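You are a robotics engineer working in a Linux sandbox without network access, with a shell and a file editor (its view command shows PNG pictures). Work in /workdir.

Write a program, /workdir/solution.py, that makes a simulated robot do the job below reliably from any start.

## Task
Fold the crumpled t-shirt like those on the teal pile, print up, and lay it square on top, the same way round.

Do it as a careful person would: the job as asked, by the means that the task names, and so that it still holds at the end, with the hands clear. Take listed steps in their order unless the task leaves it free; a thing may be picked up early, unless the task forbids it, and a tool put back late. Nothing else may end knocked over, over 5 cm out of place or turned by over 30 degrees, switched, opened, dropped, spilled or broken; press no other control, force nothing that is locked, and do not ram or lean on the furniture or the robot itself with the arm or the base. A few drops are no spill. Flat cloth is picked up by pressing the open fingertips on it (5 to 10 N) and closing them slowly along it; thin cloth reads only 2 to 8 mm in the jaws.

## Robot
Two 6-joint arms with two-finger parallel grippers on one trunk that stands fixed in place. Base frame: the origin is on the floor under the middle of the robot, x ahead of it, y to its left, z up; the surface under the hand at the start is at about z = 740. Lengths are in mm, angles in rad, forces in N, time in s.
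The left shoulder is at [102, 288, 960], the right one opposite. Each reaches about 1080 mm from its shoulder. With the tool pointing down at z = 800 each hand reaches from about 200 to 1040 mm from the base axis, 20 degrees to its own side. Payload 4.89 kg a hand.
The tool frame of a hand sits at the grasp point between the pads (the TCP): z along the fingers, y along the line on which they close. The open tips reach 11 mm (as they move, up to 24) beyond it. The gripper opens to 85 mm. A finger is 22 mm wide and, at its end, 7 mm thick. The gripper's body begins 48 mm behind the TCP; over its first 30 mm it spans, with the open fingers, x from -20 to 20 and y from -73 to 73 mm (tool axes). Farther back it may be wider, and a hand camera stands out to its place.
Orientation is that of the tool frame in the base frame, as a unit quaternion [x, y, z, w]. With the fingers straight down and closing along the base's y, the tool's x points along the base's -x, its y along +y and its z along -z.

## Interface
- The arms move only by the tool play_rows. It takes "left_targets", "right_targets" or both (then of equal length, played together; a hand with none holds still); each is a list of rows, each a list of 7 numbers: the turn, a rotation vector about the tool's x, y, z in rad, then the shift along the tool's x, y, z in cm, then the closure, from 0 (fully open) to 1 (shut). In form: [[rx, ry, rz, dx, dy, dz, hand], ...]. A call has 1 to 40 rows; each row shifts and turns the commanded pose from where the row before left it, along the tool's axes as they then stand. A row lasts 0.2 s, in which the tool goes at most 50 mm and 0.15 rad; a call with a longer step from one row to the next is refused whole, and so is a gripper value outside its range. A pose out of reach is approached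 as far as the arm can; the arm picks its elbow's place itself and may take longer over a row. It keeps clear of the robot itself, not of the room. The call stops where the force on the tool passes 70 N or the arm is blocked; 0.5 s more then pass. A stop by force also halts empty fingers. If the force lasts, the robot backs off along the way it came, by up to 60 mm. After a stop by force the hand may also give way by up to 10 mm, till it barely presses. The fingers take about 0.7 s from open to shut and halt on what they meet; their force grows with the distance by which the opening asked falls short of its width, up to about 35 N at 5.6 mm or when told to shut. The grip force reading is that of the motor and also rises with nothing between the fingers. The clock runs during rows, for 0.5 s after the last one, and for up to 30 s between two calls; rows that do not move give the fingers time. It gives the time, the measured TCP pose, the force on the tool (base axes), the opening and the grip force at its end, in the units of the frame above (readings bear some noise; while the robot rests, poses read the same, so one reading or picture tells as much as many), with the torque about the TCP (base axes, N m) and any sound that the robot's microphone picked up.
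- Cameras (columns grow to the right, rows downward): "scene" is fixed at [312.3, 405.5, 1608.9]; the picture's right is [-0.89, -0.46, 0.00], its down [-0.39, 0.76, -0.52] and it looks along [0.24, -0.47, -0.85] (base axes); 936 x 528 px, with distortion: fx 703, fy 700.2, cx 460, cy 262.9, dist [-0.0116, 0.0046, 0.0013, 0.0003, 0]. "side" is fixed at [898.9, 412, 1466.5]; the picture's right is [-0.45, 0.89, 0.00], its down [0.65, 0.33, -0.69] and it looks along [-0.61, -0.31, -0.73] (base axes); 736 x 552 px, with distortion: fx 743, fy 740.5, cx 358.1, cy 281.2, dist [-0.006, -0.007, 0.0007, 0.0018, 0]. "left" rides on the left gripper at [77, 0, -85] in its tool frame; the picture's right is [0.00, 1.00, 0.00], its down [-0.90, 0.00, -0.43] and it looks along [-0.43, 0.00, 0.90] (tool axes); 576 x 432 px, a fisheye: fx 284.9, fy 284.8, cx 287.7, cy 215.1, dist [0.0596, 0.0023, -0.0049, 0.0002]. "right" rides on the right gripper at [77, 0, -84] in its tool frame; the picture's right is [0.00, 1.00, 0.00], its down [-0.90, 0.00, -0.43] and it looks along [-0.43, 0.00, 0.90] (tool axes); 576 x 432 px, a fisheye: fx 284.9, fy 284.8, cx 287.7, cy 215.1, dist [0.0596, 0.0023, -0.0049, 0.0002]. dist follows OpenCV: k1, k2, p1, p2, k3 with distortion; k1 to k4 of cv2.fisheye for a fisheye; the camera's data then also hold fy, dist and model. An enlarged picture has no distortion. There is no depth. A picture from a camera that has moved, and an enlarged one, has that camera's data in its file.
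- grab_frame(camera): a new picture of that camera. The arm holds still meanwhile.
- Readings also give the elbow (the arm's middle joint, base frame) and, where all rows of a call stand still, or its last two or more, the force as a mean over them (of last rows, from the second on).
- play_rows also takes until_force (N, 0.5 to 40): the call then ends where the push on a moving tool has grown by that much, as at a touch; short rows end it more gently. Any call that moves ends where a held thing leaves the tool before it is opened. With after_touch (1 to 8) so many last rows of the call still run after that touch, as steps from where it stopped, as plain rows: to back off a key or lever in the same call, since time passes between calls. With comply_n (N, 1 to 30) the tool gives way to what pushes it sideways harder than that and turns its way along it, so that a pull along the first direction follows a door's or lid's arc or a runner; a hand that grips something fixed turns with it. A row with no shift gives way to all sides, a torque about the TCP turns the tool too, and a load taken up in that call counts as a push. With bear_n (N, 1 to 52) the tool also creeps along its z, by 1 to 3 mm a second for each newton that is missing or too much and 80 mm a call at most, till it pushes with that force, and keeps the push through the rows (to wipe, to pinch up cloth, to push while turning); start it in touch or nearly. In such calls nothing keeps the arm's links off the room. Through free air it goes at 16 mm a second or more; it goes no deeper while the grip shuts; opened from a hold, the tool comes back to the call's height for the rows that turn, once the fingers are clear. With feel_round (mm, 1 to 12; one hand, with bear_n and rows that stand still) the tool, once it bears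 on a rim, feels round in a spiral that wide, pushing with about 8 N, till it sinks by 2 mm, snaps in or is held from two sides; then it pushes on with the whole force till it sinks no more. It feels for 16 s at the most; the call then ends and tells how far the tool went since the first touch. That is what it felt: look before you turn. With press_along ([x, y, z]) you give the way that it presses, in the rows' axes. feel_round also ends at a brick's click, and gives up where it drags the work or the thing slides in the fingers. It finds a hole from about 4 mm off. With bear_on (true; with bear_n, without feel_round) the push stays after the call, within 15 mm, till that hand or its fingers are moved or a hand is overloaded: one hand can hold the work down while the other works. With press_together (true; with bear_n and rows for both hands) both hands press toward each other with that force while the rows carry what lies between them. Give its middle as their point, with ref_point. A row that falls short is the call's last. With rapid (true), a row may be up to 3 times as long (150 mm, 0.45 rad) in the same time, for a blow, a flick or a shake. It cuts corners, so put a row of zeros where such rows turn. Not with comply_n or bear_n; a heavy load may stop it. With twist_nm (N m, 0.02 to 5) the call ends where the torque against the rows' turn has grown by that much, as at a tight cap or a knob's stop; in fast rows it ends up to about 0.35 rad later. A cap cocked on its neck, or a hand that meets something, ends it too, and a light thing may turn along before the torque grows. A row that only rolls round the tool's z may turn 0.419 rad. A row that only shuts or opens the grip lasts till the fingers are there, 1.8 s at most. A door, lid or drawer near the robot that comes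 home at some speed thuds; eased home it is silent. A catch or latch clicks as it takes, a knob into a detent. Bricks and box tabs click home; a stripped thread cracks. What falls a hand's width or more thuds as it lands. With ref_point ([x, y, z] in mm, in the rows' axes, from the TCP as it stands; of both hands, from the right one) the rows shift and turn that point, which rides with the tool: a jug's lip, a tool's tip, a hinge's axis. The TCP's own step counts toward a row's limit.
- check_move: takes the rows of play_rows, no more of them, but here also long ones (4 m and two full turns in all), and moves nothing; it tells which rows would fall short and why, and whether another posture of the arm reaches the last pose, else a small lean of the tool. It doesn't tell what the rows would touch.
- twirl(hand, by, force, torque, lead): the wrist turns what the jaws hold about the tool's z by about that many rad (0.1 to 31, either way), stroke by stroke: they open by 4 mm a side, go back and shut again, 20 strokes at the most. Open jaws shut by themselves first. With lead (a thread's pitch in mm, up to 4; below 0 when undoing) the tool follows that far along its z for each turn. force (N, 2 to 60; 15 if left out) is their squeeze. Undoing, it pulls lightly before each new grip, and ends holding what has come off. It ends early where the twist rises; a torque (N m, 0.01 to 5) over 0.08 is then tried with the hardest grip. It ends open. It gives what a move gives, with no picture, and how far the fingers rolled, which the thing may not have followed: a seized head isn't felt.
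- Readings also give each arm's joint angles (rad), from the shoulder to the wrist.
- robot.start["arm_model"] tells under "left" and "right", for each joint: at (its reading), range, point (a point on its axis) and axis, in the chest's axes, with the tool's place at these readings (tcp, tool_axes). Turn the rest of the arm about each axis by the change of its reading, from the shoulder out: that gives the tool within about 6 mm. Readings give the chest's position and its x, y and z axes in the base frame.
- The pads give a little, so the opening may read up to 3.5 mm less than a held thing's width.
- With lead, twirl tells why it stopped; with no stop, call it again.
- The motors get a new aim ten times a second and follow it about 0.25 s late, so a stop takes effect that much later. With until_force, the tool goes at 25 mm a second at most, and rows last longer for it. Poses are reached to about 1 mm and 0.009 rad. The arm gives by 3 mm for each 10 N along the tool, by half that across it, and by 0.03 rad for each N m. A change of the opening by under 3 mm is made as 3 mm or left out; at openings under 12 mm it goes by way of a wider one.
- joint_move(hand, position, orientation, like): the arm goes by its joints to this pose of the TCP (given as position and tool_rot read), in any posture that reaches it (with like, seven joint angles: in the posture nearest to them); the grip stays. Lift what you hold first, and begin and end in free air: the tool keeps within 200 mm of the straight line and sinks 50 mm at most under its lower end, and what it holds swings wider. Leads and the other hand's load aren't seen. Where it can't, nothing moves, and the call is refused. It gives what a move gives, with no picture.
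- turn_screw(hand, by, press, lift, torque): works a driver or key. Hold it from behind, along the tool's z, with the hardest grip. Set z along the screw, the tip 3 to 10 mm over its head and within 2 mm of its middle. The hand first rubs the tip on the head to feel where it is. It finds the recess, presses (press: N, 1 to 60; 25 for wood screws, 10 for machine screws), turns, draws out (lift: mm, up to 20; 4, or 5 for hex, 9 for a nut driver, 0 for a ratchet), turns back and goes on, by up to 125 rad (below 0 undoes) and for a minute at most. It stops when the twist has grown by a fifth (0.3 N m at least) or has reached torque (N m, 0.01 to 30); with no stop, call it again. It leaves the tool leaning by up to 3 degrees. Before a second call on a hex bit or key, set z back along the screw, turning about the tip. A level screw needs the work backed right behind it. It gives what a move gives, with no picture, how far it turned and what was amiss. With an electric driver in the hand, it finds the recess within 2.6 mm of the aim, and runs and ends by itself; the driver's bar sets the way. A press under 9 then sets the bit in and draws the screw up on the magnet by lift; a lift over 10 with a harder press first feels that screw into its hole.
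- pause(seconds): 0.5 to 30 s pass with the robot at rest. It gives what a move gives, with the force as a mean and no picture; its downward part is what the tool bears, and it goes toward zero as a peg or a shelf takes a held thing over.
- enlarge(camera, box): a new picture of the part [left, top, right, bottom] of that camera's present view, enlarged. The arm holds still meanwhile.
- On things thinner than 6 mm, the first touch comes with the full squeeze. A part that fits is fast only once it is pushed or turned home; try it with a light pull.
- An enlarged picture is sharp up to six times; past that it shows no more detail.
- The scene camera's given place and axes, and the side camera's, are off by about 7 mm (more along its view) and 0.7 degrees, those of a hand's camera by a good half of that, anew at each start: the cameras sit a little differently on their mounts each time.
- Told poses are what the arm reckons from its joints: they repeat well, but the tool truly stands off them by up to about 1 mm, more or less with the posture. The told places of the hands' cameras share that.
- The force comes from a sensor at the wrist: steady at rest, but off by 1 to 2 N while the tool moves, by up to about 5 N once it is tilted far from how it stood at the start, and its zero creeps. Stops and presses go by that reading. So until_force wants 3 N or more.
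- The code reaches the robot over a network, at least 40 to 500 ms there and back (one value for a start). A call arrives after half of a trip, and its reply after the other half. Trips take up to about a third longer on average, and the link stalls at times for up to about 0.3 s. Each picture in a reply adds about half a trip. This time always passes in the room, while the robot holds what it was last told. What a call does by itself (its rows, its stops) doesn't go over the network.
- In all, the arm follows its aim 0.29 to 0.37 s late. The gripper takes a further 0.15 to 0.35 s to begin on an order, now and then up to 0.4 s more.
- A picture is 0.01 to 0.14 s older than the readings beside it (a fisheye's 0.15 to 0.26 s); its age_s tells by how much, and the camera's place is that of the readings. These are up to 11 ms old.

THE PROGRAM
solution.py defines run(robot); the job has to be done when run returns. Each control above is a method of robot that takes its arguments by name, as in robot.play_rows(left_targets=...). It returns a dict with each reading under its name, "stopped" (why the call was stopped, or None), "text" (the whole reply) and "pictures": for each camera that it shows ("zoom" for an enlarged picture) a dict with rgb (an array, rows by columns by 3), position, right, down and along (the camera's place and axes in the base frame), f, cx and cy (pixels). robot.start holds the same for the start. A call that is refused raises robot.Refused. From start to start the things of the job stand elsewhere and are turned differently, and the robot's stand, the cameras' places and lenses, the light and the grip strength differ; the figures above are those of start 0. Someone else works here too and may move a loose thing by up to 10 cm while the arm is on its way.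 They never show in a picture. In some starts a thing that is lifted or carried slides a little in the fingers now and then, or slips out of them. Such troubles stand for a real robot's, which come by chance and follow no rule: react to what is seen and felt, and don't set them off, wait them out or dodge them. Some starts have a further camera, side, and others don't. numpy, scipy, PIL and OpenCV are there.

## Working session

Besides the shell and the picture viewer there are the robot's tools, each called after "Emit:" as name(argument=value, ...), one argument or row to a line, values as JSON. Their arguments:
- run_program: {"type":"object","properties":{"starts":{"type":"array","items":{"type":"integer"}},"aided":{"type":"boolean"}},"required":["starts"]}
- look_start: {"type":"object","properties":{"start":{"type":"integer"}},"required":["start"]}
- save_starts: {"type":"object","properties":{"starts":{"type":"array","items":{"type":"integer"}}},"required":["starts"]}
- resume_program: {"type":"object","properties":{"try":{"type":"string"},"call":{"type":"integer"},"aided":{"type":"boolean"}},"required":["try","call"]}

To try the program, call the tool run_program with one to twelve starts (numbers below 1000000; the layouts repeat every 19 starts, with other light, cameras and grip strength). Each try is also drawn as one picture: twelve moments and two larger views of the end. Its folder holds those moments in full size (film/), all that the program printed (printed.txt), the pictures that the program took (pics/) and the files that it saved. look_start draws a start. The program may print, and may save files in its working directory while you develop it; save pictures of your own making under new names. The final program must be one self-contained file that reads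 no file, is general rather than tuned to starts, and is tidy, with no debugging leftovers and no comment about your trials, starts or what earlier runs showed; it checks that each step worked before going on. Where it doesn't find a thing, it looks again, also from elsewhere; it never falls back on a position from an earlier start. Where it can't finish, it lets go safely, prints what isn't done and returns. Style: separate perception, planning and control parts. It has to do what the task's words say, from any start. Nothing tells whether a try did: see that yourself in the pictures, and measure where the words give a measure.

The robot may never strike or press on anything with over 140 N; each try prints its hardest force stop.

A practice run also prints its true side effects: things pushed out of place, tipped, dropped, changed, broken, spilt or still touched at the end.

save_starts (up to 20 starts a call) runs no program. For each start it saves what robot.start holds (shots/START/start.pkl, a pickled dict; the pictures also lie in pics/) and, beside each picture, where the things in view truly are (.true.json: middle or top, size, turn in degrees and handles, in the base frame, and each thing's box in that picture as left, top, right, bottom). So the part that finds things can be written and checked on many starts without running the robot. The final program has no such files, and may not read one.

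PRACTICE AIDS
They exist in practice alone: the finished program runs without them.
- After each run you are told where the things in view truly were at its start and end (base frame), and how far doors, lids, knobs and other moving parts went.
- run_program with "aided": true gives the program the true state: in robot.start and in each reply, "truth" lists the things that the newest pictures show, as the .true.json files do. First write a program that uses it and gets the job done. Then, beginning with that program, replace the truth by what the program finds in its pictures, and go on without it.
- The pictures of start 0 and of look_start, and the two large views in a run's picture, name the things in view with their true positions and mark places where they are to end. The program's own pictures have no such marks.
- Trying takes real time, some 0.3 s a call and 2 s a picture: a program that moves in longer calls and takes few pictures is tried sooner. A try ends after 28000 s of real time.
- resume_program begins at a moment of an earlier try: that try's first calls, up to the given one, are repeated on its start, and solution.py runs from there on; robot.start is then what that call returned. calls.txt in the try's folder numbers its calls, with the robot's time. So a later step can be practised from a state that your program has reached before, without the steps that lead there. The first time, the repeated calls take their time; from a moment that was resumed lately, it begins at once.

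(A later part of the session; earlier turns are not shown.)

```bash
cd /workdir && cat src/c_arms.py src/d_plans.py
```

```text
# --------------------------------------------------------------------------
# Planning: arm paths
# --------------------------------------------------------------------------

Pose = namedtuple("Pose", "point axes gap", defaults=(None, None, None))


class Arm:
    """Closed-form model of one arm: its joint angles and a chain of spheres round its links."""

    HAND_SPHERES = np.array([[0, 52, -55, 20], [0, -52, -55, 20], [80, 0, -100, 20],
                             [0, 0, -110, 45], [0, 0, -175, 45], [0, 0, -242, 55]], float)
    RADII = np.r_[[65] * 4, [58] * 2, [45] * 4, [55] * 2, HAND_SPHERES[:, 3]]

    def __init__(self, start, hand):
        model = start["arm_model"][hand]
        real = norm(np.array(model["axis"])) > 0.5
        points, axes = np.array(model["point"])[real], np.array(model["axis"])[real]
        links = norm(np.cross(np.diff(points, axis=0), axes[1]))
        self.side = SIDE[hand]
        self.limits = np.array(model["range"])[real]
        self.base = np.array(start["chest position"]) + points[0] @ np.array(start["chest axes"])
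        self.upper, self.fore = links[1], links[2]
        self.offset = abs((points[4] - points[0]) @ axes[1])
        self.wrist = abs((points[5] - points[4]) @ axes[4])
        self.hand = (model["tcp"] - points[4]) @ model["tool_axes"][2]

    def _wrist(self, point, axes):
        """The arm's plane (outward, sideways), the wrist's offset and the forearm's end."""
        fingers = axes[..., 2]
        centre = point - self.hand * fingers - self.base
        radius = np.maximum(norm(centre[..., :2]), self.offset + 1)
        pan = np.arctan2(centre[..., 1], centre[..., 0]) + self.side * np.arcsin(self.offset / radius)
        outward = np.stack([np.cos(pan), np.sin(pan), 0 * pan], -1)
        sideways = np.cross(UP, outward)
        link = unit(np.cross(fingers, sideways))
        end = centre - self.wrist * link + self.side * self.offset * sideways
        return pan, outward, sideways, link, end

    def slack(self, point, axes):
        """How much farther the arm could stretch at these poses."""
        return self.upper + self.fore - norm(self._wrist(point, axes)[-1])

    def solve(self, point, axes):
        """Joint angles, sphere centres and whether the pose is reached, for any number of poses."""
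        pan, outward, sideways, link, end = self._wrist(point, axes)
        span = norm(end)
        elbow = np.arccos(np.clip((span ** 2 - self.upper ** 2 - self.fore ** 2)
                                  / (2 * self.upper * self.fore), -1, 1))
        lift = (np.arctan2(dot(end, outward), end[..., 2])
                - np.arctan2(self.fore * np.sin(elbow), self.upper + self.fore * np.cos(elbow)))
        bend = lift + elbow - np.arctan2(-link[..., 2], dot(link, outward))
        swing = np.arccos(np.clip(-self.side * dot(axes[..., 2], sideways), -1, 1))
        roll = -self.side * np.arctan2(dot(np.cross(-link, axes[..., 0]), axes[..., 2]),
                                       dot(-link, axes[..., 0]))
        joints = np.stack([-self.side * pan, lift, elbow, bend, swing, roll], -1)
        reached = (np.all((joints > self.limits[:, 0] + 0.04) & (joints < self.limits[:, 1] - 0.04), -1)
                   & (span < self.upper + self.fore - 6) & (np.sin(swing) > 0.25))
        upper = self.upper * (np.sin(lift)[..., None] * outward + np.cos(lift)[..., None] * UP)
        inward = -self.side * self.offset * sideways
        chain = ([inward + upper * t for t in (0.1, 0.4, 0.7, 1)] + [upper + inward / 2]
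                 + [upper + (end - upper) * t for t in (0, 0.2, 0.4, 0.6, 0.8, 1)] + [end + inward])
        hand = point[..., None, :] + self.HAND_SPHERES[:, :3] @ np.swapaxes(axes, -1, -2)
        return joints, np.concatenate([self.base + np.stack(chain, -2), hand], -2), reached

    def lean(self, points, axes):
        """The orientations, leant outward just as far as reaching the points needs."""
        angles = np.linspace(0, 1.7, 35)
        hinge = unit(np.cross(points - self.base, UP))
        leant = rotation(hinge[:, None] * angles[:, None]) @ axes[:, None]
        slacks = np.maximum.accumulate(self.slack(points[:, None], leant), axis=1)
        needed = [np.interp(20, row[:row.argmax() + 1], angles[:row.argmax() + 1]) for row in slacks]
        return rotation(hinge * np.array(needed)[:, None]) @ axes


class Paths:
    """Turns legs (hand -> Pose, None keeping a part) into short steps that are checked in the room."""

    def __init__(self, start):
        self.arms = {hand: Arm(start, hand) for hand in HANDS}
        self.room = None

    def clearance(self, spheres):
        """The least distance of an arm from the table, the pile and the walls."""
        room, (x, y, z) = self.room, np.moveaxis(spheres, -1, 0)
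        if room is None:
            return np.full(x.shape[:-1], np.inf)
        from_pile = np.maximum(room.pile.distance(spheres[..., :2]), z - room.pile_top)
        gaps = np.minimum.reduce([z - room.height, room.back - x, y - room.right, from_pile])
        return (gaps - Arm.RADII).min(-1)

    def feasible(self, hand, point, axes):
        joints, spheres, reached = self.arms[hand].solve(point, axes)
        return joints, reached & (self.clearance(spheres) > 8)

    def in_view(self, hand, poses):
        """Chains of spheres round what a hand's camera sees of the robot: its fingers and the other arm."""
        own, other = poses[hand], poses[OTHER[hand]]
        fingers = [np.c_[own.point + np.array([[0, side * 47, 9], [0, side * 56, -30]]) @ own.axes.T, [13, 16]]
                   for side in (1, -1)]
        arm = np.c_[self.arms[OTHER[hand]].solve(other.point, other.axes)[1], Arm.RADII]
        return fingers + [np.vstack([arm[:12], arm[:11:-1], vec(other.point, 45)])]

    def first(self, now, options):
        """The first list of legs that the arms can follow from the poses `now`; None if there is none."""
        for legs in options:
            try:
                self.tracks(now, legs)
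                return legs
            except Trouble:
                continue
        return None

    def tracks(self, now, legs):
        """Close-set poses for both hands from their poses `now` through the legs."""
        dense = {hand: [[part] for part in now[hand]] for hand in HANDS}
        for leg in legs:
            moves = {}
            for hand in HANDS:
                first = Pose(*(parts[-1] for parts in dense[hand]))
                last = Pose(*(a if b is None else b for a, b in zip(first, leg.get(hand, Pose()))))
                moves[hand] = first, last, turn_between(first.axes, last.axes)
            count = int(max(max(norm(b.point - a.point) / 15, norm(turn) / 0.05)
                            for a, b, turn in moves.values())) + 1
            share = np.arange(1, count + 1)[:, None] / count
            for hand, (first, last, turn) in moves.items():
                dense[hand][0].extend(first.point + (last.point - first.point) * share)
                dense[hand][1].extend(first.axes @ rotation(turn * share))
                dense[hand][2].extend([last.gap] * count)
        tracks = {}
        for hand, parts in dense.items():
            points, axes, gaps = map(np.array, parts)
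            if np.ptp(points, axis=0).any():
                axes[1:] = self.arms[hand].lean(points[1:], axes[1:])
            tracks[hand] = Pose(points, axes, gaps)
        self.check(tracks)
        return tracks

    def check(self, tracks):
        """A path may leave a tight spot, but it may not enter one."""
        spheres = {}
        for hand, track in tracks.items():
            joints, spheres[hand], reached = self.arms[hand].solve(track.point, track.axes)
            if (~reached[1:] & reached[:-1]).any() or abs(np.diff(joints, axis=0)).max() > 1:
                raise Trouble(f"the {hand} hand cannot reach that far")
            clear = self.clearance(spheres[hand])
            if clear.min() < min(5, clear[0] - 3):
                raise Trouble(f"the {hand} arm would touch the room")
        apart = norm(spheres["left"][:, :, None] - spheres["right"][:, None]) - Arm.RADII[:, None] - Arm.RADII
        if apart.min() < min(30, apart[0].min() - 3):
            raise Trouble("the arms would meet")

    @staticmethod
    def thin(tracks, step):
        """The tracks in even rows of at most `step` mm."""
        turns = {hand: turn_between(t.axes[:-1], t.axes[1:]) for hand, t in tracks.items()}
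        cost = np.max([np.maximum(norm(np.diff(t.point, axis=0)) / step, norm(turns[hand]) / (0.0029 * step))
                       for hand, t in tracks.items()], axis=0)
        total = np.r_[0, np.cumsum(cost + 1e-6)]
        marks = np.interp(np.linspace(0, total[-1], math.ceil(total[-1]) + 1), total, np.arange(len(total)))
        index = np.minimum(marks.astype(int), len(cost) - 1)
        share = (marks - index)[:, None]
        return {hand: Pose(t.point[index] * (1 - share) + t.point[index + 1] * share,
                           t.axes[index] @ rotation(turns[hand][index] * share), t.gap[index + 1])
                for hand, t in tracks.items()}

# --------------------------------------------------------------------------
# Planning: where to take the cloth
# --------------------------------------------------------------------------

Spot = namedtuple("Spot", "point inward")        # a place to pinch, and the line on which the fingers close
Hold = namedtuple("Hold", "spots span depth")  # two spots, the cloth between them and how far it hangs

SHOULDER, HEM_CORNER = HALF_OUTLINE[[4, 8]]
REACH = HALF_OUTLINE[:, 0].max()
INSET = 15.0


def tip_spot(tip):
    return Spot(tip[0] + 18 * tip[1], tip[1])


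def edge_spot(patch, frame, local, inward):
    """The spot on the patch's real edge next to a point of the flat shirt's outline."""
    inward = frame.vector(unit(vec(inward)))
    line = frame.point(local) + np.arange(-25, 26)[:, None] * inward
    return Spot(line[np.argmax(patch.depth(line) > 0)] + INSET * inward, inward)


class Side:
    """What shows of one side of a matched shirt: the frames of its shoulder and hem, and its hem corner."""

    def __init__(self, match, sign):
        self.match, self.sign = match, sign
        self.shoulder = match.part(vec(170 * sign, 60), 180)
        self.hem = match.part(HEM_CORNER * [sign, 1], 150)
        corner = (self.hem or match.frame).point(HEM_CORNER * [sign, 1])
        tips = [tip for tip in match.patch.tips() if norm(tip[0] - corner) < (40 if self.hem else 130)]
        self.corner = tip_spot(tips[0]) if tips else None

    def seam_hold(self):
        """Shoulder and hem corner: the shirt hangs open from them."""
        if not (self.shoulder and self.corner):
            return None
        shoulder = edge_spot(self.match.patch, self.shoulder, SHOULDER * [self.sign, 1], [-0.5 * self.sign, 0.87])
        return Hold([shoulder, self.corner], norm(HEM_CORNER - SHOULDER), SHOULDER[0] + REACH)

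    def fold_hold(self, width):
        """Both ends of the side fold of a shirt that lies print up."""
        if not (self.shoulder and self.hem and self.match.print_up):
            return None
        x, top = self.sign * width / 2, np.interp(width / 2, *HALF_OUTLINE[:6].T)
        return Hold([edge_spot(self.match.patch, self.shoulder, [x, top], [0, 1]),
                     edge_spot(self.match.patch, self.hem, [x, LENGTH], [0, -1])], LENGTH - top, width / 2 + REACH)


def loose_tips(plan, patch):
    """The jutting points of a heap, those that are sharp and lie on the table first."""
    tips = sorted(patch.tips(), key=lambda tip: plan.parallax_at(tip[0]) / 60 - tip[2] - 0.1 * tip[1][0])
    return [tip_spot(tip) for tip in tips]


def tail_spot(patch, held):
    """The end of a drawn-out bundle that is farthest from the hand that holds it."""
    end = patch.outline[norm(patch.outline - held).argmax()]
    return tip_spot((end, unit(patch.points[norm(patch.points - end) < 50].mean(0) - end)))


# --------------------------------------------------------------------------
# Planning: how the hands get there
# --------------------------------------------------------------------------

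def fingertip(gap):
    """How far the fingertips stand beyond the TCP at this opening."""
    return 11 + 13 * (1 - (gap / FULL_GAP) ** 2.4)


def yaw_of(axes):
    return wrap(heading(axes[:, 1]) - math.pi / 2)


def view_pose(eye, pitch):
    """The open hand's pose whose camera stands at `eye` and looks `pitch` ahead of straight down."""
    axes = tool_axes(0, pitch - 0.44)
    return Pose(vec(eye) - axes @ [77, 0, -85], axes, FULL_GAP)


def pinch_poses(paths, hand, spot, floor, gap, turn, care):
    """Poses with both fingertips on a spot that stay comfortable after a turn; with costs and spheres."""
    skew, flip, tilt = (part.ravel() for part in np.meshgrid(
        np.arange(-5, 5) * math.pi / 10, [1, -1], np.arange(-5, 6) * 0.15))
    yaw = wrap(heading(spot.inward) + flip * math.pi / 2 + skew)
    axes = rotation(yaw[:, None] * UP) @ rotation(tilt[:, None] * [0, -1, 0]) @ tool_axes()
    points = vec(spot.point, floor) - fingertip(gap) * axes[..., 2] + 11 * abs(axes[:, 2, :1]) * UP
    joints, usable = paths.feasible(hand, points, axes)
    usable &= paths.feasible(hand, points + 80 * UP, axes)[1] & (abs(yaw + turn) < 2.2)
    usable &= paths.arms[hand].slack(points, axes) > 22
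    costs = care * abs(skew) + 1.5 * abs(tilt) + 0.1 * abs(joints[:, 5]) + 0.2 * abs(yaw + turn)
    return costs[usable], points[usable], axes[usable], paths.arms[hand].solve(points, axes)[1][usable]


def pinch_choices(paths, spots, floor, gap, turn, care):
    """Poses (hand -> Pose) for pinching the spots (hand -> Spot) at once, with their cost, the best first."""
    costs, points, axes, spheres = zip(*(pinch_poses(paths, hand, spot, floor, gap, turn, care)
                                         for hand, spot in spots.items()))
    total = costs[0]
    if len(spots) == 2:
        apart = norm(spheres[0][:, None, 4:, None] - spheres[1][:, None, 4:]) - Arm.RADII[4:, None] - Arm.RADII[4:]
        apart = apart.min((2, 3))
        total = costs[0][:, None] + costs[1] + 0.02 * np.maximum(90 - apart, 0) + np.where(apart < 35, np.inf, 0)
    for flat in np.argsort(total, None)[:24]:
        if total.flat[flat] < np.inf:
            picks = zip(spots, points, axes, np.unravel_index(flat, total.shape))
            yield total.flat[flat], {hand: Pose(p[k], a[k], gap) for hand, p, a, k in picks}


def shifted(poses, shift):
    return {hand: pose._replace(point=pose.point + shift) for hand, pose in poses.items()}


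def approaches(now, poses):
    """Ways to hover over the poses: from above, or low from each hand's own side."""
    hover = shifted(poses, 30 * UP)
    yield [{hand: pose._replace(point=vec(pose.point[:2], np.clip(now[hand].point[2], *pose.point[2] + [50, 180])))
            for hand, pose in poses.items()}, hover]
    for spread in ((0, 200), (200, 0), (200, 200), (0, 350), (350, 0)) if len(poses) == 2 else ():
        yield [{hand: poses[hand]._replace(point=poses[hand].point + [0, SIDE[hand] * out, 130])
                for hand, out in zip(HANDS, spread)}, shifted(poses, 80 * UP), hover]


class Line(namedtuple("Line", "span yaws")):
    """Both hands side by side with cloth between them."""

    def straight(self):
        return self._replace(yaws=dict.fromkeys(HANDS, 0.0))

    def eased(self, slack):
        return self._replace(span=self.span - slack)

    def at(self, x, y, z, angle=0.0):
        half = self.span / 2 * across(direction(angle))
        return {hand: Pose(vec(vec(x, y) + SIDE[hand] * half, z), tool_axes(self.yaws[hand] + angle))
                for hand in HANDS}


def line_of(poses):
    """Two holding hands as they will stand side by side."""
    apart = poses["left"].point - poses["right"].point
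    turn = wrap(math.pi / 2 - heading(apart))
    return Line(norm(apart), {hand: np.clip(wrap(yaw_of(poses[hand].axes) + turn), -2.2, 2.2) for hand in HANDS})


def lifts(poses, x, y, z):
    """Ways for two hands to lift what they hold and to stand side by side at a place or a little ahead of it."""
    line = line_of(poses)
    middle = (poses["left"].point + poses["right"].point)[:2] / 2
    for ahead, rise, turned in itertools.product((0, 80), (300, 130), (line, line.straight())):
        yield [shifted(poses, 60 * UP), turned.eased(20).at(np.clip(middle[0], 450, 680), middle[1], TABLE + rise),
               turned.at(x + ahead, y, z)]
```

```bash
cd /workdir && cat src/e_control.py src/f_job.py hx/base.py mk.py
```

```text
# --------------------------------------------------------------------------
# Control
# --------------------------------------------------------------------------

FAST, BRISK, CALM, SLOW = 140, 100, 70, 40   # mm a row
PINCH_GAP, PINCH_FORCE = 40.0, 7.0


class Hands:
    """Plays checked paths on the robot and makes sure that they were followed."""

    def __init__(self, robot):
        self.robot, self.state, self.paths = robot, robot.start, Paths(robot.start)
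        self.gaps = {hand: FULL_GAP for hand in HANDS}

    def poses(self):
        return {hand: Pose(vec(self.state[hand + "_position"]),
                           Rotation.from_quat(self.state[hand + "_tool_rot"]).as_matrix(), self.gaps[hand])
                for hand in HANDS}

    def holding(self):
        return [hand for hand in HANDS if self.gaps[hand] == 0 and self.state[hand + "_finger_gap"] > 0.7]

    def span(self):
        return norm(vec(self.state["left_position"]) - self.state["right_position"])

    def call(self, rows, **options):
        try:
            self.state = self.robot.play_rows(**{hand + "_targets": r for hand, r in rows.items()}, **options)
        except self.robot.Refused as refusal:
            raise Trouble(f"a move was refused: {refusal}")
        for hand, r in rows.items():
            self.gaps[hand] = FULL_GAP * (1 - r[-1][6])

    def move(self, legs, step):
        tracks, held = self.paths.thin(self.paths.tracks(self.poses(), legs), step), self.holding()
        rows = {}
        for hand in {hand for leg in legs for hand in leg}:
            points, axes, gaps = tracks[hand]
            shifts = (np.diff(points, axis=0)[:, None] @ axes[:-1])[:, 0] / 10
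            rows[hand] = np.c_[turn_between(axes[:-1], axes[1:]), shifts, 1 - gaps[1:] / FULL_GAP].tolist()
        for first in range(0, len(tracks["left"].point) - 1, 40):
            self.call({hand: r[first:first + 40] for hand, r in rows.items()},
                      **({"rapid": True} if step > 48 else {}))
            if self.state["stopped"]:
                raise Trouble(f"a move was stopped: {self.state['stopped']}")
        for hand, pose in self.poses().items():
            if norm(pose.point - tracks[hand].point[-1]) > 20:
                raise Trouble(f"the {hand} hand fell short")
        self.check_hold(held)

    def check_hold(self, hands):
        for hand in set(hands) - set(self.holding()):
            raise Trouble(f"the {hand} hand has no cloth")

    def go(self, options, step):
        """Follows the first list of legs that the arms can follow."""
        legs = self.paths.first(self.poses(), options)
        if not legs:
            raise Trouble("the hands cannot get there")
        self.move(legs, step)
        return legs

    def set_gaps(self, hands, gaps, **options):
        self.call({hand: [[0.0] * 6 + [1 - gap / FULL_GAP] for gap in gaps] for hand in hands}, **options)

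    def pinch(self, choices):
        """Presses the open fingertips on the cloth at the first poses that can be reached, and shuts them."""
        now = self.poses()
        legs = self.go((way for poses in choices for way in approaches(now, poses)), FAST)
        self.move([shifted(legs[-1], -23 * UP)], 20)
        self.set_gaps(legs[-1], [0], bear_n=PINCH_FORCE)
        self.check_hold(legs[-1])

    def stretch(self, most, force):
        """Draws the hands apart until the cloth between them is taut."""
        now = self.poses()
        apart = unit(now["left"].point - now["right"].point)
        reach = max(most - self.span(), 10) / 2
        for share in (1, 0.7, 0.4, 0.1):
            ends = {hand: now[hand].point + SIDE[hand] * apart * reach * share for hand in HANDS}
            if all(self.paths.feasible(hand, ends[hand], now[hand].axes)[1] for hand in HANDS):
                break
        count = math.ceil(reach * share / 20)
        self.call({hand: [[0.0, 0.0, 0.0, *((ends[hand] - pose.point) @ pose.axes / count / 10).tolist(), 1.0]] * count
                   for hand, pose in now.items()}, until_force=force)
        self.check_hold(HANDS)

    def release(self, hands):
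        """Opens the fingers and draws them up out of the cloth."""
        self.set_gaps(hands, [PINCH_GAP])
        now = self.poses()
        self.go(([{hand: Pose(now[hand].point + 70 * UP - back * now[hand].axes[:, 2]) for hand in hands}]
                 for back in (40, 0)), 46)

    def pictures(self, hands):
        """New pictures from the hands' cameras, classified and with the robot masked out."""
        pictures = []
        for hand in hands:
            picture = dict(self.robot.grab_frame(camera=hand)["pictures"][hand])
            picture.update({key: vec(picture[key]) for key in ("position", "right", "down", "along")})
            picture["classes"] = classify(picture["rgb"])
            picture["free"] = free_sight(picture, self.paths.in_view(hand, self.poses()))
            pictures.append(picture)
        return pictures
# --------------------------------------------------------------------------
# The job
# --------------------------------------------------------------------------

TIP = fingertip(0)
ROUNDS = 14


class Job:
    """Looks at the shirt, takes the step that its state calls for, and looks again."""

    def __init__(self, robot):
        self.hands = Hands(robot)
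        self.paths = self.hands.paths
        self.room = None
        self.tried = Counter()

    # Looking

    def survey(self):
        for middle in (0, -250, 250):
            pictures = []
            for pitch in (0.35, 0.75):
                self.hands.go(([{hand: view_pose((400, middle + SIDE[hand] * 330, z), pitch) for hand in HANDS}]
                               for z in (1480, 1400, 1300)), FAST)
                pictures += self.hands.pictures(HANDS)
            patches = Plan(pictures, (100, -1400), (1500, 1400)).patches()
            for patch in sorted(patches, key=lambda p: -boxiness(p) * p.area)[:2]:
                try:
                    self.room = self.paths.room = measure_room(pictures, *self.look_at_pile(patch.centre))
                    return
                except Trouble as trouble:
                    print(f"Looking again: {trouble}.")
        raise Trouble("the pile and its table were not found")

    def look_at_pile(self, near):
        pictures = []
        for y in (near[1] + 220, near[1] - 20):
            self.hands.go(([{"right": view_pose((x, y, 1270), math.atan2(near[0] - x, 500) + 0.2)}]
                           for x in np.maximum(near[0] - [60, 140, 220], 330)), FAST)
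            pictures += self.hands.pictures(["right"])
        return measure_pile(pictures, near)

    def eye(self, y, z):
        """A place from which a camera sees the table from its front to its back."""
        x = np.clip(self.room.front + 130, 330, 450)
        return view_pose((x, y, z), math.atan2(self.room.front - 60 - x, z - TABLE) + 0.72)

    def look(self, y, hands=HANDS):
        """The plan and the loose shirt on it, looking first at `y` and then from elsewhere."""
        room = self.room
        for middle in (y, self.middle() - 200, self.middle() + 200):
            offset = 240 * (len(hands) - 1)
            self.hands.go(([{hand: self.eye(share * middle + SIDE[hand] * offset, z) for hand in hands}]
                           for z in (1480, 1400, 1300) for share in (1, 0.7, 0.3)), FAST)
            plan = Plan(self.hands.pictures(hands), (room.front - 12, room.right), (room.back, room.left))
            patches = plan.patches(room.pile.distance(plan.grid) > 45)
            if patches:
                return plan, patches[0]
        raise Trouble("the shirt is not in view")

    def middle(self):
        """The y at which both hands best work on the free part of the table."""
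        return np.clip(0, self.room.pile.centre()[1] + 590, self.room.left - 400)

    # Taking and laying down

    def choices(self, spots, turn=0.0, care=1.0):
        return list(pinch_choices(self.paths, spots, TABLE, PINCH_GAP, turn, care))

    def pair_choices(self, pairs, hang, care=1.0):
        """Poses for pinching one of the pairs (left, right) from which the cloth can be lifted to hang."""
        choices = []
        for left, right in pairs:
            turn = wrap(math.pi / 2 - heading(left.point - right.point))
            choices += self.choices({"left": left, "right": right}, turn, care) if abs(turn) < 2 else []
        usable = (poses for _, poses in sorted(choices, key=lambda choice: choice[0])
                  if self.paths.first(self.hands.poses(), approaches(self.hands.poses(), poses))
                  and self.paths.first(poses, lifts(poses, *hang)))
        return list(itertools.islice(usable, 1))

    def spreading(self, depth):
        """Where cloth that hangs so far is to hang before it is spread, and the x at which it is to end."""
        end = min(max(self.room.front - 60, 360) + depth, self.room.back - 80)
        return (max(end - depth - 130, 320), self.middle(), TABLE + depth + TIP + 40), end

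    def spread(self, most, depth):
        """Hangs the cloth taut between both hands and drags it flat onto the table, away from the robot."""
        hang, end = self.spreading(depth)
        self.hands.go(lifts(self.hands.poses(), *hang), BRISK)
        self.hands.stretch(most, 3)
        line = line_of(self.hands.poses()).eased(10)
        self.hands.go(([turned.at(x - 50, hang[1], TABLE + 70), turned.at(x, hang[1], TABLE + 40)]
                       for x in end - np.arange(0, 300, 25) for turned in (line, line.straight())), CALM)
        self.hands.release(HANDS)

    def draw_out(self, hand):
        """Hangs the shirt from one hand, lays it out long, takes its lowest end too and spreads it."""
        room, other, side = self.room, OTHER[hand], SIDE[hand]
        now = self.hands.poses()
        x = np.clip(room.front + 280, 520, 680)
        first, last = (room.pile.centre()[1] + 290, room.left - 110)[::side]
        rest = {other: Pose(vec(380, SIDE[other] * 450, 1300), tool_axes(), FULL_GAP)}
        self.hands.go(([{hand: Pose(now[hand].point + 100 * UP), **rest},
                        {hand: Pose(vec(x - nearer, first + side * along, TABLE + 850), tool_axes())}]
                       for along in range(0, 500, 60) for nearer in (0, 80)), FAST)
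        first = self.hands.poses()[hand].point[1]
        last = first + side * min(830, side * (last - first))
        self.hands.go(([{hand: Pose(vec(x, last - side * short, TABLE + 90), tool_axes())}]
                       for short in (0, 60, 120, 180)), BRISK)
        held = self.hands.poses()[hand].point[:2]
        tail = tail_spot(self.look(held[1] - side * 650, [other])[1], held)
        self.hands.pinch(poses for _, poses in self.choices({other: tail}))
        self.spread(860, 500)

    def open_out(self, hold):
        """Hangs the shirt from one side and spreads it; this also turns it over."""
        choices = self.pair_choices(itertools.permutations(hold.spots), self.spreading(hold.depth)[0])
        if choices:
            self.hands.pinch(choices)
            self.spread(hold.span + 60, hold.depth)
        return bool(choices)

    def fold_sides(self, hold, body):
        """Lifts one side fold, so that its flap falls behind, and lays the rest down in a zigzag."""
        y, width = self.middle(), self.room.pile.width
        for left, right in sorted(itertools.permutations(hold.spots), key=lambda pair: -pair[0].point[1]):
            way = np.sign(dot(across(right.point - left.point), body - left.point))
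            turn = max(self.room.front + 90, 380) + width * (way > 0)
            hang = turn - way * (hold.depth - width + 90), y, TABLE + hold.depth + TIP + 30
            choices = self.pair_choices([(left, right)], hang, care=4)
            if choices:
                break
        else:
            return False
        self.hands.pinch(choices)
        self.hands.go(lifts(self.hands.poses(), *hang), BRISK)
        self.hands.stretch(hold.span + 40, 4)
        line = line_of(self.hands.poses()).eased(4)
        self.hands.move([line.at(turn, y, TABLE + width + TIP)], 46)
        self.hands.move([line.at(turn - way * (width - 10), y, TABLE + TIP + 18)], 46)
        self.hands.release(HANDS)
        return True

    # Deciding

    def step(self):
        plan, patch = self.look(self.middle())
        if self.is_strip(plan, patch):
            return True
        match = Match(patch, plan.squares(patch))
        sides = [Side(match, sign) for sign in (1, -1)] if match.quality > 500 else []
        sides.sort(key=lambda side: match.frame.vector([side.sign, 0])[0])
        if any(self.fold_sides(hold, patch.centre) for hold in (side.fold_hold(self.room.pile.width) for side in sides) if hold):
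            return False
        if any(self.open_out(hold) for hold in map(Side.seam_hold, sides) if hold):
            return False
        tips = loose_tips(plan, patch)
        skip = self.tried["tip"] % 3
        self.tried["tip"] += 1
        spots = [side.corner for side in sides if side.hem and side.corner] + tips[skip:] + tips[:skip]
        self.hands.pinch(poses for spot in spots for _, poses in self.choices({"left": spot}))
        self.draw_out("left")
        return False

    def is_strip(self, plan, patch):
        size = sorted(cv2.minAreaRect(patch.points.astype("f4"))[1])
        return boxiness(patch) > 0.8 and size[0] < 380 and size[1] > 600 and print_frame(*plan.squares(patch))

    def recover(self):
        """Gets on from a failed step: a shirt that hangs from one hand is drawn out, else it is let go."""
        self.hands.set_gaps([hand for hand in HANDS if self.hands.gaps[hand] == 0] or HANDS, [0, 0])
        now = self.hands.poses()
        high = [hand for hand in self.hands.holding() if now[hand].point[2] > TABLE + 150]
        if high:
            self.hands.set_gaps([OTHER[high[0]]], [FULL_GAP])
            self.draw_out(high[0])
        else:
            self.hands.release(HANDS)

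    def work(self):
        self.survey()
        action = self.step
        for _ in range(ROUNDS):
            try:
                if action():
                    return
                action = self.step
            except Trouble as trouble:
                print(f"Trying again: {trouble}.")
                action = self.recover
        raise Trouble("the shirt is not folded on the pile")


def run(robot):
    try:
        Job(robot).work()
    except Trouble as trouble:
        print(f"Not done: {trouble}.")
# ---- dev harness: logging
import os as _os, re as _re, time as _time, pickle as _pickle, sys as _sys, traceback as _tb
_log=open('log.txt','a',buffering=1); _t0=_time.time(); _n=[0]
def say(*a): _print(*a,file=_log)
_print=print
def print(*a): say('>>',*a); _print(*[str(x)[:150] for x in a])
def _who(): return '/'.join([f.name for f in _tb.extract_stack() if f.filename==_who.__code__.co_filename and f.name not in('run','work','step','_call','_who','call','move','set_gaps','_pictures','f','go','<genexpr>')][-2:])
_oc=Hands.call
def _call(s,rows,**o):
    _oc(s,rows,**o); _n[0]+=1; st=s.state
    say(f"#{_n[0]} {_who()} n{len(next(iter(rows.values())))} real {_time.time()-_t0:.0f} clk {st['clock']} {(st['stopped'] or '')[:70]}",*[f"{h[0]}{np.round(st[h+'_position']).astype(int).tolist()} F{st[h+'_contact_force']} gap {st[h+'_finger_gap']} gf {st[h+'_grip_force']}" for h in HANDS if h in rows])
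    extra=[l[:200] for l in st['text'].split('\n') if l and not _re.match(r'(clock|left_|right_|chest|left joints|right joints|stopped in row)',l)]
    if extra: say('    ',extra)
Hands.call=_call
_op=Hands.pictures
def _pictures(s,hands):
    ps=_op(s,hands); _n[0]+=len(ps)
    _pickle.dump(([{k:v for k,v in p.items() if k!='classes'} for p in ps],s.paths.room and [*s.paths.room[:5],[*s.paths.room.pile.frame,*s.paths.room.pile[1:]],s.paths.room.pile_top]),open(f'p{_n[0]:03d}.pkl','wb')); say(f'#{_n[0]} pictures',hands); return ps
Hands.pictures=_pictures
def snap(job,cam='scene'):
    r=job.hands.robot.grab_frame(camera=cam); _n[0]+=1; cv2.imwrite(f's{_n[0]:03d}_{cam}.jpg',r['pictures'][cam]['rgb'][:,:,::-1]); return r
_os_=Job.survey
def _survey(s):
    _os_(s); r=s.room; say('room',np.round(r[:5]),'pile',r.pile.centre().round(),round(math.degrees(r.pile.frame.angle),1),np.round(r.pile[1:]),round(r.pile_top))
Job.survey=_survey
_om=Match.__init__
def _match(s,patch,sq):
    _om(s,patch,sq); say('match',round(s.quality),'up',s.print_up,'area',patch.area,[''.join(k[0] for k in('shoulder','hem','corner') if getattr(Side(s,g),k)) for g in (1,-1)])
Match.__init__=_match
def _wrap(name):
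    o=getattr(Job,name)
    def f(s,*a,**k): say('DO',name); return o(s,*a,**k)
    setattr(Job,name,f)
for _k in('draw_out','open_out','fold_sides'): _wrap(_k)
START=int(_re.search(r'start(\d+)',_os.getcwd()).group(1))
"""concatenate the parts; with an argument, append a dev harness"""
import sys,glob
src='\n\n'.join(open(f).read() for f in sorted(glob.glob('/workdir/src/[a-z]_*.py')))
open('/workdir/final.py','w').write(src)
if len(sys.argv)>1:
    src+='\n\n'+open('/workdir/hx/base.py').read()+'\n\n'+''.join(open(f'/workdir/hx/{a}.py').read() for a in sys.argv[1:] if a!='base')
open('/workdir/solution.py','w').write(src)
```

```bash
cd /workdir && cat src/a_geometry.py src/b_perception.py
```

```text
import itertools
import math
from collections import Counter, namedtuple

import cv2
import numpy as np
from scipy import ndimage as ndi
from scipy.spatial.transform import Rotation

HANDS = ("left", "right")
SIDE = {"left": 1, "right": -1}
OTHER = {"left": "right", "right": "left"}
UP = np.array([0.0, 0.0, 1.0])
FULL_GAP = 85.0


class Trouble(Exception):
    """A step cannot be planned or did not work."""


# --------------------------------------------------------------------------
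# Geometry
# --------------------------------------------------------------------------

def vec(*parts):
    return np.hstack(parts).astype(float)


def norm(v):
    return np.linalg.norm(v, axis=-1)


def unit(v):
    return v / np.maximum(norm(v), 1e-9)[..., None]


def dot(a, b):
    return (a * b).sum(-1)


def heading(v):
    return math.atan2(v[1], v[0])


def direction(angle):
    return np.array([math.cos(angle), math.sin(angle)])


def across(v):
    """The plane vector a quarter turn to the left of v."""
    return np.stack([-v[..., 1], v[..., 0]], -1)


def wrap(angle, period=2 * math.pi):
    return (angle + period / 2) % period - period / 2


def rotation(turn):
    turn = np.asarray(turn, float)
    return Rotation.from_rotvec(turn.reshape(-1, 3)).as_matrix().reshape(turn.shape + (3,))


def turn_between(first, second):
    """The rotation vector from one orientation to another, in the axes of the first."""
    change = np.swapaxes(first, -1, -2) @ second
    return Rotation.from_matrix(change.reshape(-1, 3, 3)).as_rotvec().reshape(change.shape[:-1])


def tool_axes(yaw=0.0, tilt=0.0):
    """Fingers down and closing across the heading `yaw`, then tilted toward that heading."""
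    return rotation([0, 0, yaw]) @ rotation([0, -tilt, 0]) @ np.diag([-1.0, 1.0, -1.0])


# --------------------------------------------------------------------------
# Perception
# --------------------------------------------------------------------------

TABLE = 740.0        # height of the work surface
CELL = 3.0           # size of a cell of the plan views


def project(picture, points):
    """Columns and rows at which a hand camera sees base-frame points; far off where it cannot."""
    offset = points - picture["position"]
    x, y, z = (offset @ picture[axis] for axis in ("right", "down", "along"))
    radius = np.hypot(x, y) + 1e-9
    angle = np.arctan2(radius, z)
    scale = angle * np.polyval([*picture["dist"][3::-1], 1], angle ** 2) / radius
    scale = np.where(angle < 1.2, scale, 1e9)
    return picture["f"] * x * scale + picture["cx"], picture["fy"] * y * scale + picture["cy"]


def classify(rgb):
    """Per pixel: brightness, and whether it is teal cloth, yellow print or orange print."""
    image = cv2.GaussianBlur(rgb.astype("f4"), (0, 0), 0.7) + 1
    grey = image.mean(2)
    image /= np.median(image[grey > np.percentile(grey, 75)], axis=0)
    red, green, blue = np.moveaxis(image, 2, 0)
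    teal = (red < 0.38 * (green + blue)) & (green > 0.06) & (green < 0.8) & (blue < 1.4 * green)
    warm = (blue < 0.55 * red) & (red > 0.25)
    yellow = warm & (green > 0.68 * red)
    return np.dstack([np.log(grey), teal, yellow, warm & ~yellow]).astype("f4")


def free_sight(picture, chains):
    """The pixels that no finger and no arm (chains of spheres: x, y, z, radius) hides."""
    free = np.ones(picture["rgb"].shape[:2], "u1")
    free[int(0.8 * len(free)):] = 0
    for chain in chains:
        chain = np.linspace(chain[:-1], chain[1:], 6).reshape(-1, 4)
        columns, rows = project(picture, chain[:, :3])
        sizes = 1.3 * picture["f"] * chain[:, 3] / norm(chain[:, :3] - picture["position"])
        for column, row, size in zip(columns, rows, sizes):
            if abs(column) + abs(row) < 3000:
                cv2.circle(free, (int(column), int(row)), int(size), 0, -1)
    return free


def signed_depth(mask):
    """How far each cell lies inside a region; negative outside."""
    return (ndi.distance_transform_edt(mask) - ndi.distance_transform_edt(~mask) + 0.5 - mask) * CELL


class Patch:
    """A region of the plan, with its outline."""

    def __init__(self, mask, origin):
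        cells = np.argwhere(mask)
        low = cells.min(0) - 60
        self.origin = origin + low * CELL
        self.points = origin + cells * CELL
        self.area = len(cells) * CELL ** 2
        self.centre = self.points.mean(0)
        self.mask = np.zeros(cells.max(0) - low + 60, bool)
        self.mask[tuple((cells - low).T)] = True
        self.depths = ndi.gaussian_filter(signed_depth(self.mask), 0.7)
        self.slopes = np.dstack(np.gradient(ndi.gaussian_filter(self.depths, 2)))
        contours = cv2.findContours(self.mask.astype("u1"), cv2.RETR_EXTERNAL, cv2.CHAIN_APPROX_NONE)[0]
        line = ndi.gaussian_filter1d(max(contours, key=len)[:, 0, ::-1] * CELL, 1, axis=0, mode="wrap")
        length = np.r_[0, np.cumsum(norm(np.diff(line, axis=0)))]
        marks = np.arange(0, length[-1], 6.0)
        line = self.origin + np.c_[np.interp(marks, length, line[:, 0]), np.interp(marks, length, line[:, 1])]
        self.normals = -self.inward(line)
        self.outline = line + self.normals * CELL / 2

    @classmethod
    def of_polygon(cls, corners):
        origin = corners.min(0)
        fine = np.round((corners - origin) / CELL * 8).astype("i4")
        mask = np.zeros(fine.max(0) // 8 + 2, "u1")
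        cv2.fillPoly(mask, [fine[:, ::-1].copy()], 1, shift=3)
        return cls(mask > 0, origin)

    def cell(self, points):
        index = np.clip(np.rint((points - self.origin) / CELL), 0, np.array(self.mask.shape) - 1).astype(int)
        return index[..., 0], index[..., 1]

    def depth(self, points):
        """How far points lie inside the outline; negative outside."""
        return self.depths[self.cell(points)]

    def inward(self, points):
        return unit(self.slopes[self.cell(points)])

    def tips(self):
        """The outline's jutting points as (point, inward direction, sharpness), the sharpest first."""
        fill = ndi.gaussian_filter(self.mask.astype("f4"), 28 / CELL)[self.cell(self.outline)]
        found = []
        for index in np.argsort(fill):
            point = self.outline[index]
            if fill[index] < 0.44 and all(norm(point - other) > 60 for other, _, _ in found):
                near = self.points[norm(self.points - point) < 50]
                found.append((point, unit(near.mean(0) - point), 1 - 2 * fill[index]))
        return found


class Plan:
    """What the pictures show on a level plane. Cloth is where no picture sees anything else."""

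    def __init__(self, pictures, low, high, height=TABLE + 4):
        self.origin = np.array(low, float)
        self.grid = np.stack(np.meshgrid(*(np.arange(a, b, CELL) for a, b in zip(low, high)), indexing="ij"), -1)
        points = np.dstack([self.grid, np.full(self.grid.shape[:2], height)])
        layers = []
        for picture in pictures:
            maps = [part.astype("f4") for part in project(picture, points)]
            layer = cv2.remap(picture["classes"], *maps, cv2.INTER_LINEAR)
            layer[cv2.remap(picture["free"], *maps, cv2.INTER_NEAREST) == 0] = np.nan
            layers.append(layer)
        layers = np.array(layers)
        sees = ~np.isnan(layers[..., 0])
        self.seen = sees.any(0)
        self.brightness = layers[..., 0]
        self.yellow, self.orange = (np.nansum(layers[..., k], 0) > 0.4 * sees.sum(0) for k in (2, 3))
        depths = np.zeros(sees.shape)
        for depth, layer, visible in zip(depths, layers, sees):
            cloth = ndi.binary_fill_holes(ndi.binary_closing(layer[..., 1:].sum(-1) > 0.5, iterations=2))
            depth[visible] = signed_depth(cloth | ~visible)[visible]
        self.cloth = (depths.sum(0) > 0) & (depths.min(0) > -5)
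        self.parallax = np.ptp(depths, axis=0) * sees.all(0)

    def patches(self, allowed=True):
        """The larger pieces of cloth, the largest first."""
        labels, count = ndi.label(ndi.binary_opening(ndi.binary_fill_holes(self.cloth & allowed)))
        sizes = np.bincount(labels.ravel())[1:] * CELL ** 2
        return [Patch(labels == k + 1, self.origin) for k in np.argsort(-sizes) if sizes[k] > 12000]

    def shows_all(self, patch):
        rim = np.rint((patch.outline + 9 * patch.normals - self.origin) / CELL).astype(int)
        return self.seen[tuple(np.clip(rim, 0, np.array(self.seen.shape) - 1).T)].mean() > 0.98

    def parallax_at(self, point):
        """How far the pictures disagree about the outline here: little where it lies on the plane."""
        return self.parallax[norm(self.grid - point) < 25].mean()

    def squares(self, patch):
        """The middles of the print's yellow and orange squares on a patch; None for a hidden one."""
        middles = []
        for colour in (self.yellow, self.orange):
            marks = ndi.binary_opening(ndi.binary_fill_holes(colour), iterations=2) & (patch.depth(self.grid) > 0)
            labels, count = ndi.label(ndi.binary_closing(marks, iterations=2))
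            square = self.grid[labels == np.bincount(labels.ravel())[1:].argmax() + 1] if count else []
            middles.append(vec(cv2.minAreaRect(square.astype("f4"))[0]) if len(square) * CELL ** 2 > 1500 else None)
        return middles

    def edge(self, axis, start, sign, band):
        """Where the bare table top ends, going from `start` along an axis within a band of the other."""
        grid = np.moveaxis(self.grid, axis, 0)[::sign]
        along, other = grid[:, 0, axis], grid[0, :, 1 - axis]
        bare = np.where(ndi.binary_dilation(self.cloth, iterations=8), np.nan, self.brightness)
        bare = np.moveaxis(bare, axis + 1, 0)[::sign, :, (other > band[0]) & (other < band[1])]
        steps = np.diff(bare, axis=0).reshape(len(bare) - 1, -1)
        slope = np.array([np.nanmedian(step) if np.isfinite(step).sum() > 20 else 0 for step in steps])
        falls = np.flatnonzero(((along[1:] - start) * sign > 0) & (np.convolve(slope, np.ones(10), "same") < -0.09))
        if not len(falls):
            raise Trouble("an edge of the table is not in view")
        return along[1 + falls[0] + slope[falls[0]:falls[0] + 20].argmin()]


class Frame(namedtuple("Frame", "origin angle")):
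    """A place and heading on the plan. A shirt's x runs across it, its y from the collar to the hem."""

    def vector(self, local):
        axis = direction(self.angle)
        return np.asarray(local, float) @ np.array([axis, across(axis)])

    def point(self, local):
        return self.origin + self.vector(local)

    def local(self, points):
        return Frame(0, -self.angle).vector(points - self.origin)


# The flat shirt: half of its outline from the back of the neck round to the hem, and its print.
HALF_OUTLINE = np.array([[0, 19], [42, 14], [77, 0], [89, 15], [201, 73], [360, 187],
                         [280, 306], [239, 286], [238, 678]], float)
SHIRT = Patch.of_polygon(np.vstack([HALF_OUTLINE, HALF_OUTLINE[:0:-1] * [-1, 1]]))
LENGTH = HALF_OUTLINE[-1, 1]
PRINT_LEVEL, PRINT_PITCH = 195.0, 140.0


def print_frame(yellow, orange):
    """The shirt's frame as its two coloured squares give it, if both show at their proper distance."""
    if yellow is None or orange is None or abs(norm(yellow - orange) / PRINT_PITCH - 1) > 0.2:
        return None
    frame = Frame((yellow + orange) / 2, heading(yellow - orange))
    return Frame(frame.point([0, -PRINT_LEVEL]), frame.angle)


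class Match:
    """The pose of the flat shirt that explains most of a patch's outline."""

    def __init__(self, patch, squares):
        self.patch = patch
        frames = [self.refine(frame) for frame in self.guesses()]
        printed = print_frame(*squares)
        if printed:
            frames.append(self.refine(printed))

        def shows_print(frame):
            spots = [frame.point([side * PRINT_PITCH / 2, PRINT_LEVEL]) for side in (1, -1)]
            return sum(seen is not None and norm(seen - spot) < 35 for seen, spot in zip(squares, spots))

        scores = [self.score(frame.local(patch.outline), Frame(0, -frame.angle).vector(patch.normals), 7)
                  * 6 + 200 * shows_print(frame) for frame in frames]
        self.frame, self.quality = frames[np.argmax(scores)], max(scores)
        self.print_up = shows_print(self.frame) > 0

    @staticmethod
    def score(points, normals, spread):
        depth = SHIRT.depth(points)
        along = np.exp(-0.5 * (depth / spread) ** 2) * (dot(SHIRT.inward(points), normals) < -0.85)
        return (along - np.clip((-depth - 15) / 40, 0, 0.6)).sum(-1)

    def guesses(self):
        """The best distinct ways of laying a piece of the shirt's outline on a piece of the patch's."""
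        def pieces(outline, every):
            ahead, behind = np.roll(outline, -7, 0)[::every], np.roll(outline, 7, 0)[::every]
            return (ahead + behind) / 2 @ [1, 1j], unit(ahead - behind) @ [1, 1j]

        (places, runs), (own_places, own_runs) = pieces(self.patch.outline, 8), pieces(SHIRT.outline, 2)
        turns = (runs[:, None] / own_runs).ravel()
        origins = np.repeat(places, len(own_places)) - turns * np.tile(own_places, len(places))
        points = (self.patch.outline[::5] @ [1, 1j] - origins[:, None]) / turns[:, None]
        normals = self.patch.normals[::5] @ [1, 1j] / turns[:, None]
        scores = self.score(np.dstack([points.real, points.imag]), np.dstack([normals.real, normals.imag]), 12)
        kept = []
        for k in np.argsort(-scores)[:300]:
            if len(kept) < 12 and all(abs(origins[k] - origins[j]) + 300 * abs(turns[k] - turns[j]) > 60 for j in kept):
                kept.append(k)
        return [Frame(vec(origins[k].real, origins[k].imag), np.angle(turns[k])) for k in kept]

    def refine(self, frame, centre=np.zeros(2), radius=np.inf, spreads=(20, 14, 10, 8, 7, 7)):
        """The frame moved to fit the patch's outline, within a radius round a point of the shirt."""
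        lever = min(radius, 300)
        for spread in spreads:
            points = frame.local(self.patch.outline)
            depth, inward = SHIRT.depth(points), SHIRT.inward(points)
            agree = (dot(frame.vector(inward), self.patch.normals) < -0.8) & (norm(points - centre) < radius)
            weight = np.exp(-0.25 * (depth / spread) ** 2) * agree
            rates = np.c_[inward, dot(across(points - centre), inward) / lever] * weight[:, None]
            change = np.linalg.solve(rates.T @ rates + 0.3 * np.eye(3), rates.T @ (depth * weight))
            moved = Frame(frame.point(centre + change[:2]), frame.angle + change[2] / lever)
            frame = Frame(moved.point(-centre), moved.angle)
        return frame

    def fits(self, frame):
        """Which points of the flat shirt's outline the patch's outline follows."""
        points = frame.point(SHIRT.outline)
        return ((abs(self.patch.depth(points)) < 10)
                & (dot(self.patch.inward(points), frame.vector(SHIRT.normals)) < -0.75))

    def part(self, centre, radius):
        """The frame of the part of the shirt round a point of its outline, if that part lies flat."""
        frame = self.refine(self.frame, centre, radius, (45, 35, 25, 18, 12, 9, 7))
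        near = norm(SHIRT.outline - centre) < radius
        if self.fits(frame)[near].mean() > 0.7 and abs(wrap(frame.angle - self.frame.angle)) < 0.4:
            return frame
        return None


class Block(namedtuple("Block", "frame width length")):
    """The rectangle of a folded shirt; the frame's origin is the middle of its collar end."""

    def centre(self):
        return self.frame.point([0, self.length / 2])

    def distance(self, points):
        return (abs(self.frame.local(points) - [0, self.length / 2]) - [self.width / 2, self.length / 2]).max(-1)


Room = namedtuple("Room", "front back right left height pile pile_top")


def boxiness(patch):
    """The share of its smallest enclosing rectangle that a patch fills."""
    return patch.area / np.prod(np.array(cv2.minAreaRect(patch.points.astype("f4"))[1]) + CELL)


def squared_frame(patch, frame):
    """A shirt's frame, turned about its print until it runs along the patch's long edges."""
    pivot, angle = frame.point([0, PRINT_LEVEL]), frame.angle
    for _ in range(2):
        turned = Frame(pivot, angle)
        points, normals = turned.local(patch.outline), Frame(0, -angle).vector(patch.normals)
        sides = [points[side * normals[:, 0] > 0.9] for side in (1, -1)]
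        angle -= np.mean([np.polyfit(side[:, 1], side[:, 0], 1)[0] for side in sides if len(side) > 10] or [0])
    return Frame(Frame(pivot, angle).point([0, -PRINT_LEVEL]), angle)


def borders(patch, frame):
    """A folded shirt's outline points in its frame: the side at -x, the side at +x, the end at +y."""
    points, normals = frame.local(patch.outline), Frame(0, -frame.angle).vector(patch.normals)
    return points[normals[:, 0] < -0.7], points[normals[:, 0] > 0.7], points[normals[:, 1] > 0.7]


def measure_pile(pictures, near):
    """The top shirt of the pile and its height, from two pictures of its print."""
    def print_on(views, height):
        plan = Plan(views, near - 330, near + 330, height)
        patch = max(plan.patches(), key=lambda p: p.depth(near), default=None)
        frame = patch and print_frame(*plan.squares(patch))
        if not frame:
            raise Trouble("the pile's print is not in view")
        return patch, frame

    eyes = np.array([picture["position"] for picture in pictures])
    spots = np.array([print_on([picture], TABLE)[1].point([0, PRINT_LEVEL]) for picture in pictures])
    slopes = (eyes[:, :2] - spots) / (eyes[:, 2:] - TABLE)
    top = TABLE - (spots[0] - spots[1]) @ (slopes[0] - slopes[1]) / norm(slopes[0] - slopes[1]) ** 2
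    patch, frame = print_on(pictures, top - 0.3 * (top - TABLE))
    frame = squared_frame(patch, frame)
    low, high = frame.local(patch.outline).min(0), frame.local(patch.outline).max(0)
    return Block(Frame(frame.point([0, low[1]]), frame.angle), 2 * min(-low[0], high[0]), high[1] - low[1]), top


def measure_room(pictures, pile, pile_top):
    plan = Plan(pictures, (100, -1400), (1500, 1400), TABLE)
    x, y = pile.centre()
    front, back = (plan.edge(0, x, sign, (y - 150, y + 900)) for sign in (-1, 1))
    right, left = (plan.edge(1, y, sign, (front + 20, back - 60)) for sign in (-1, 1))
    return Room(front, back, right, left, TABLE, pile, pile_top)
```

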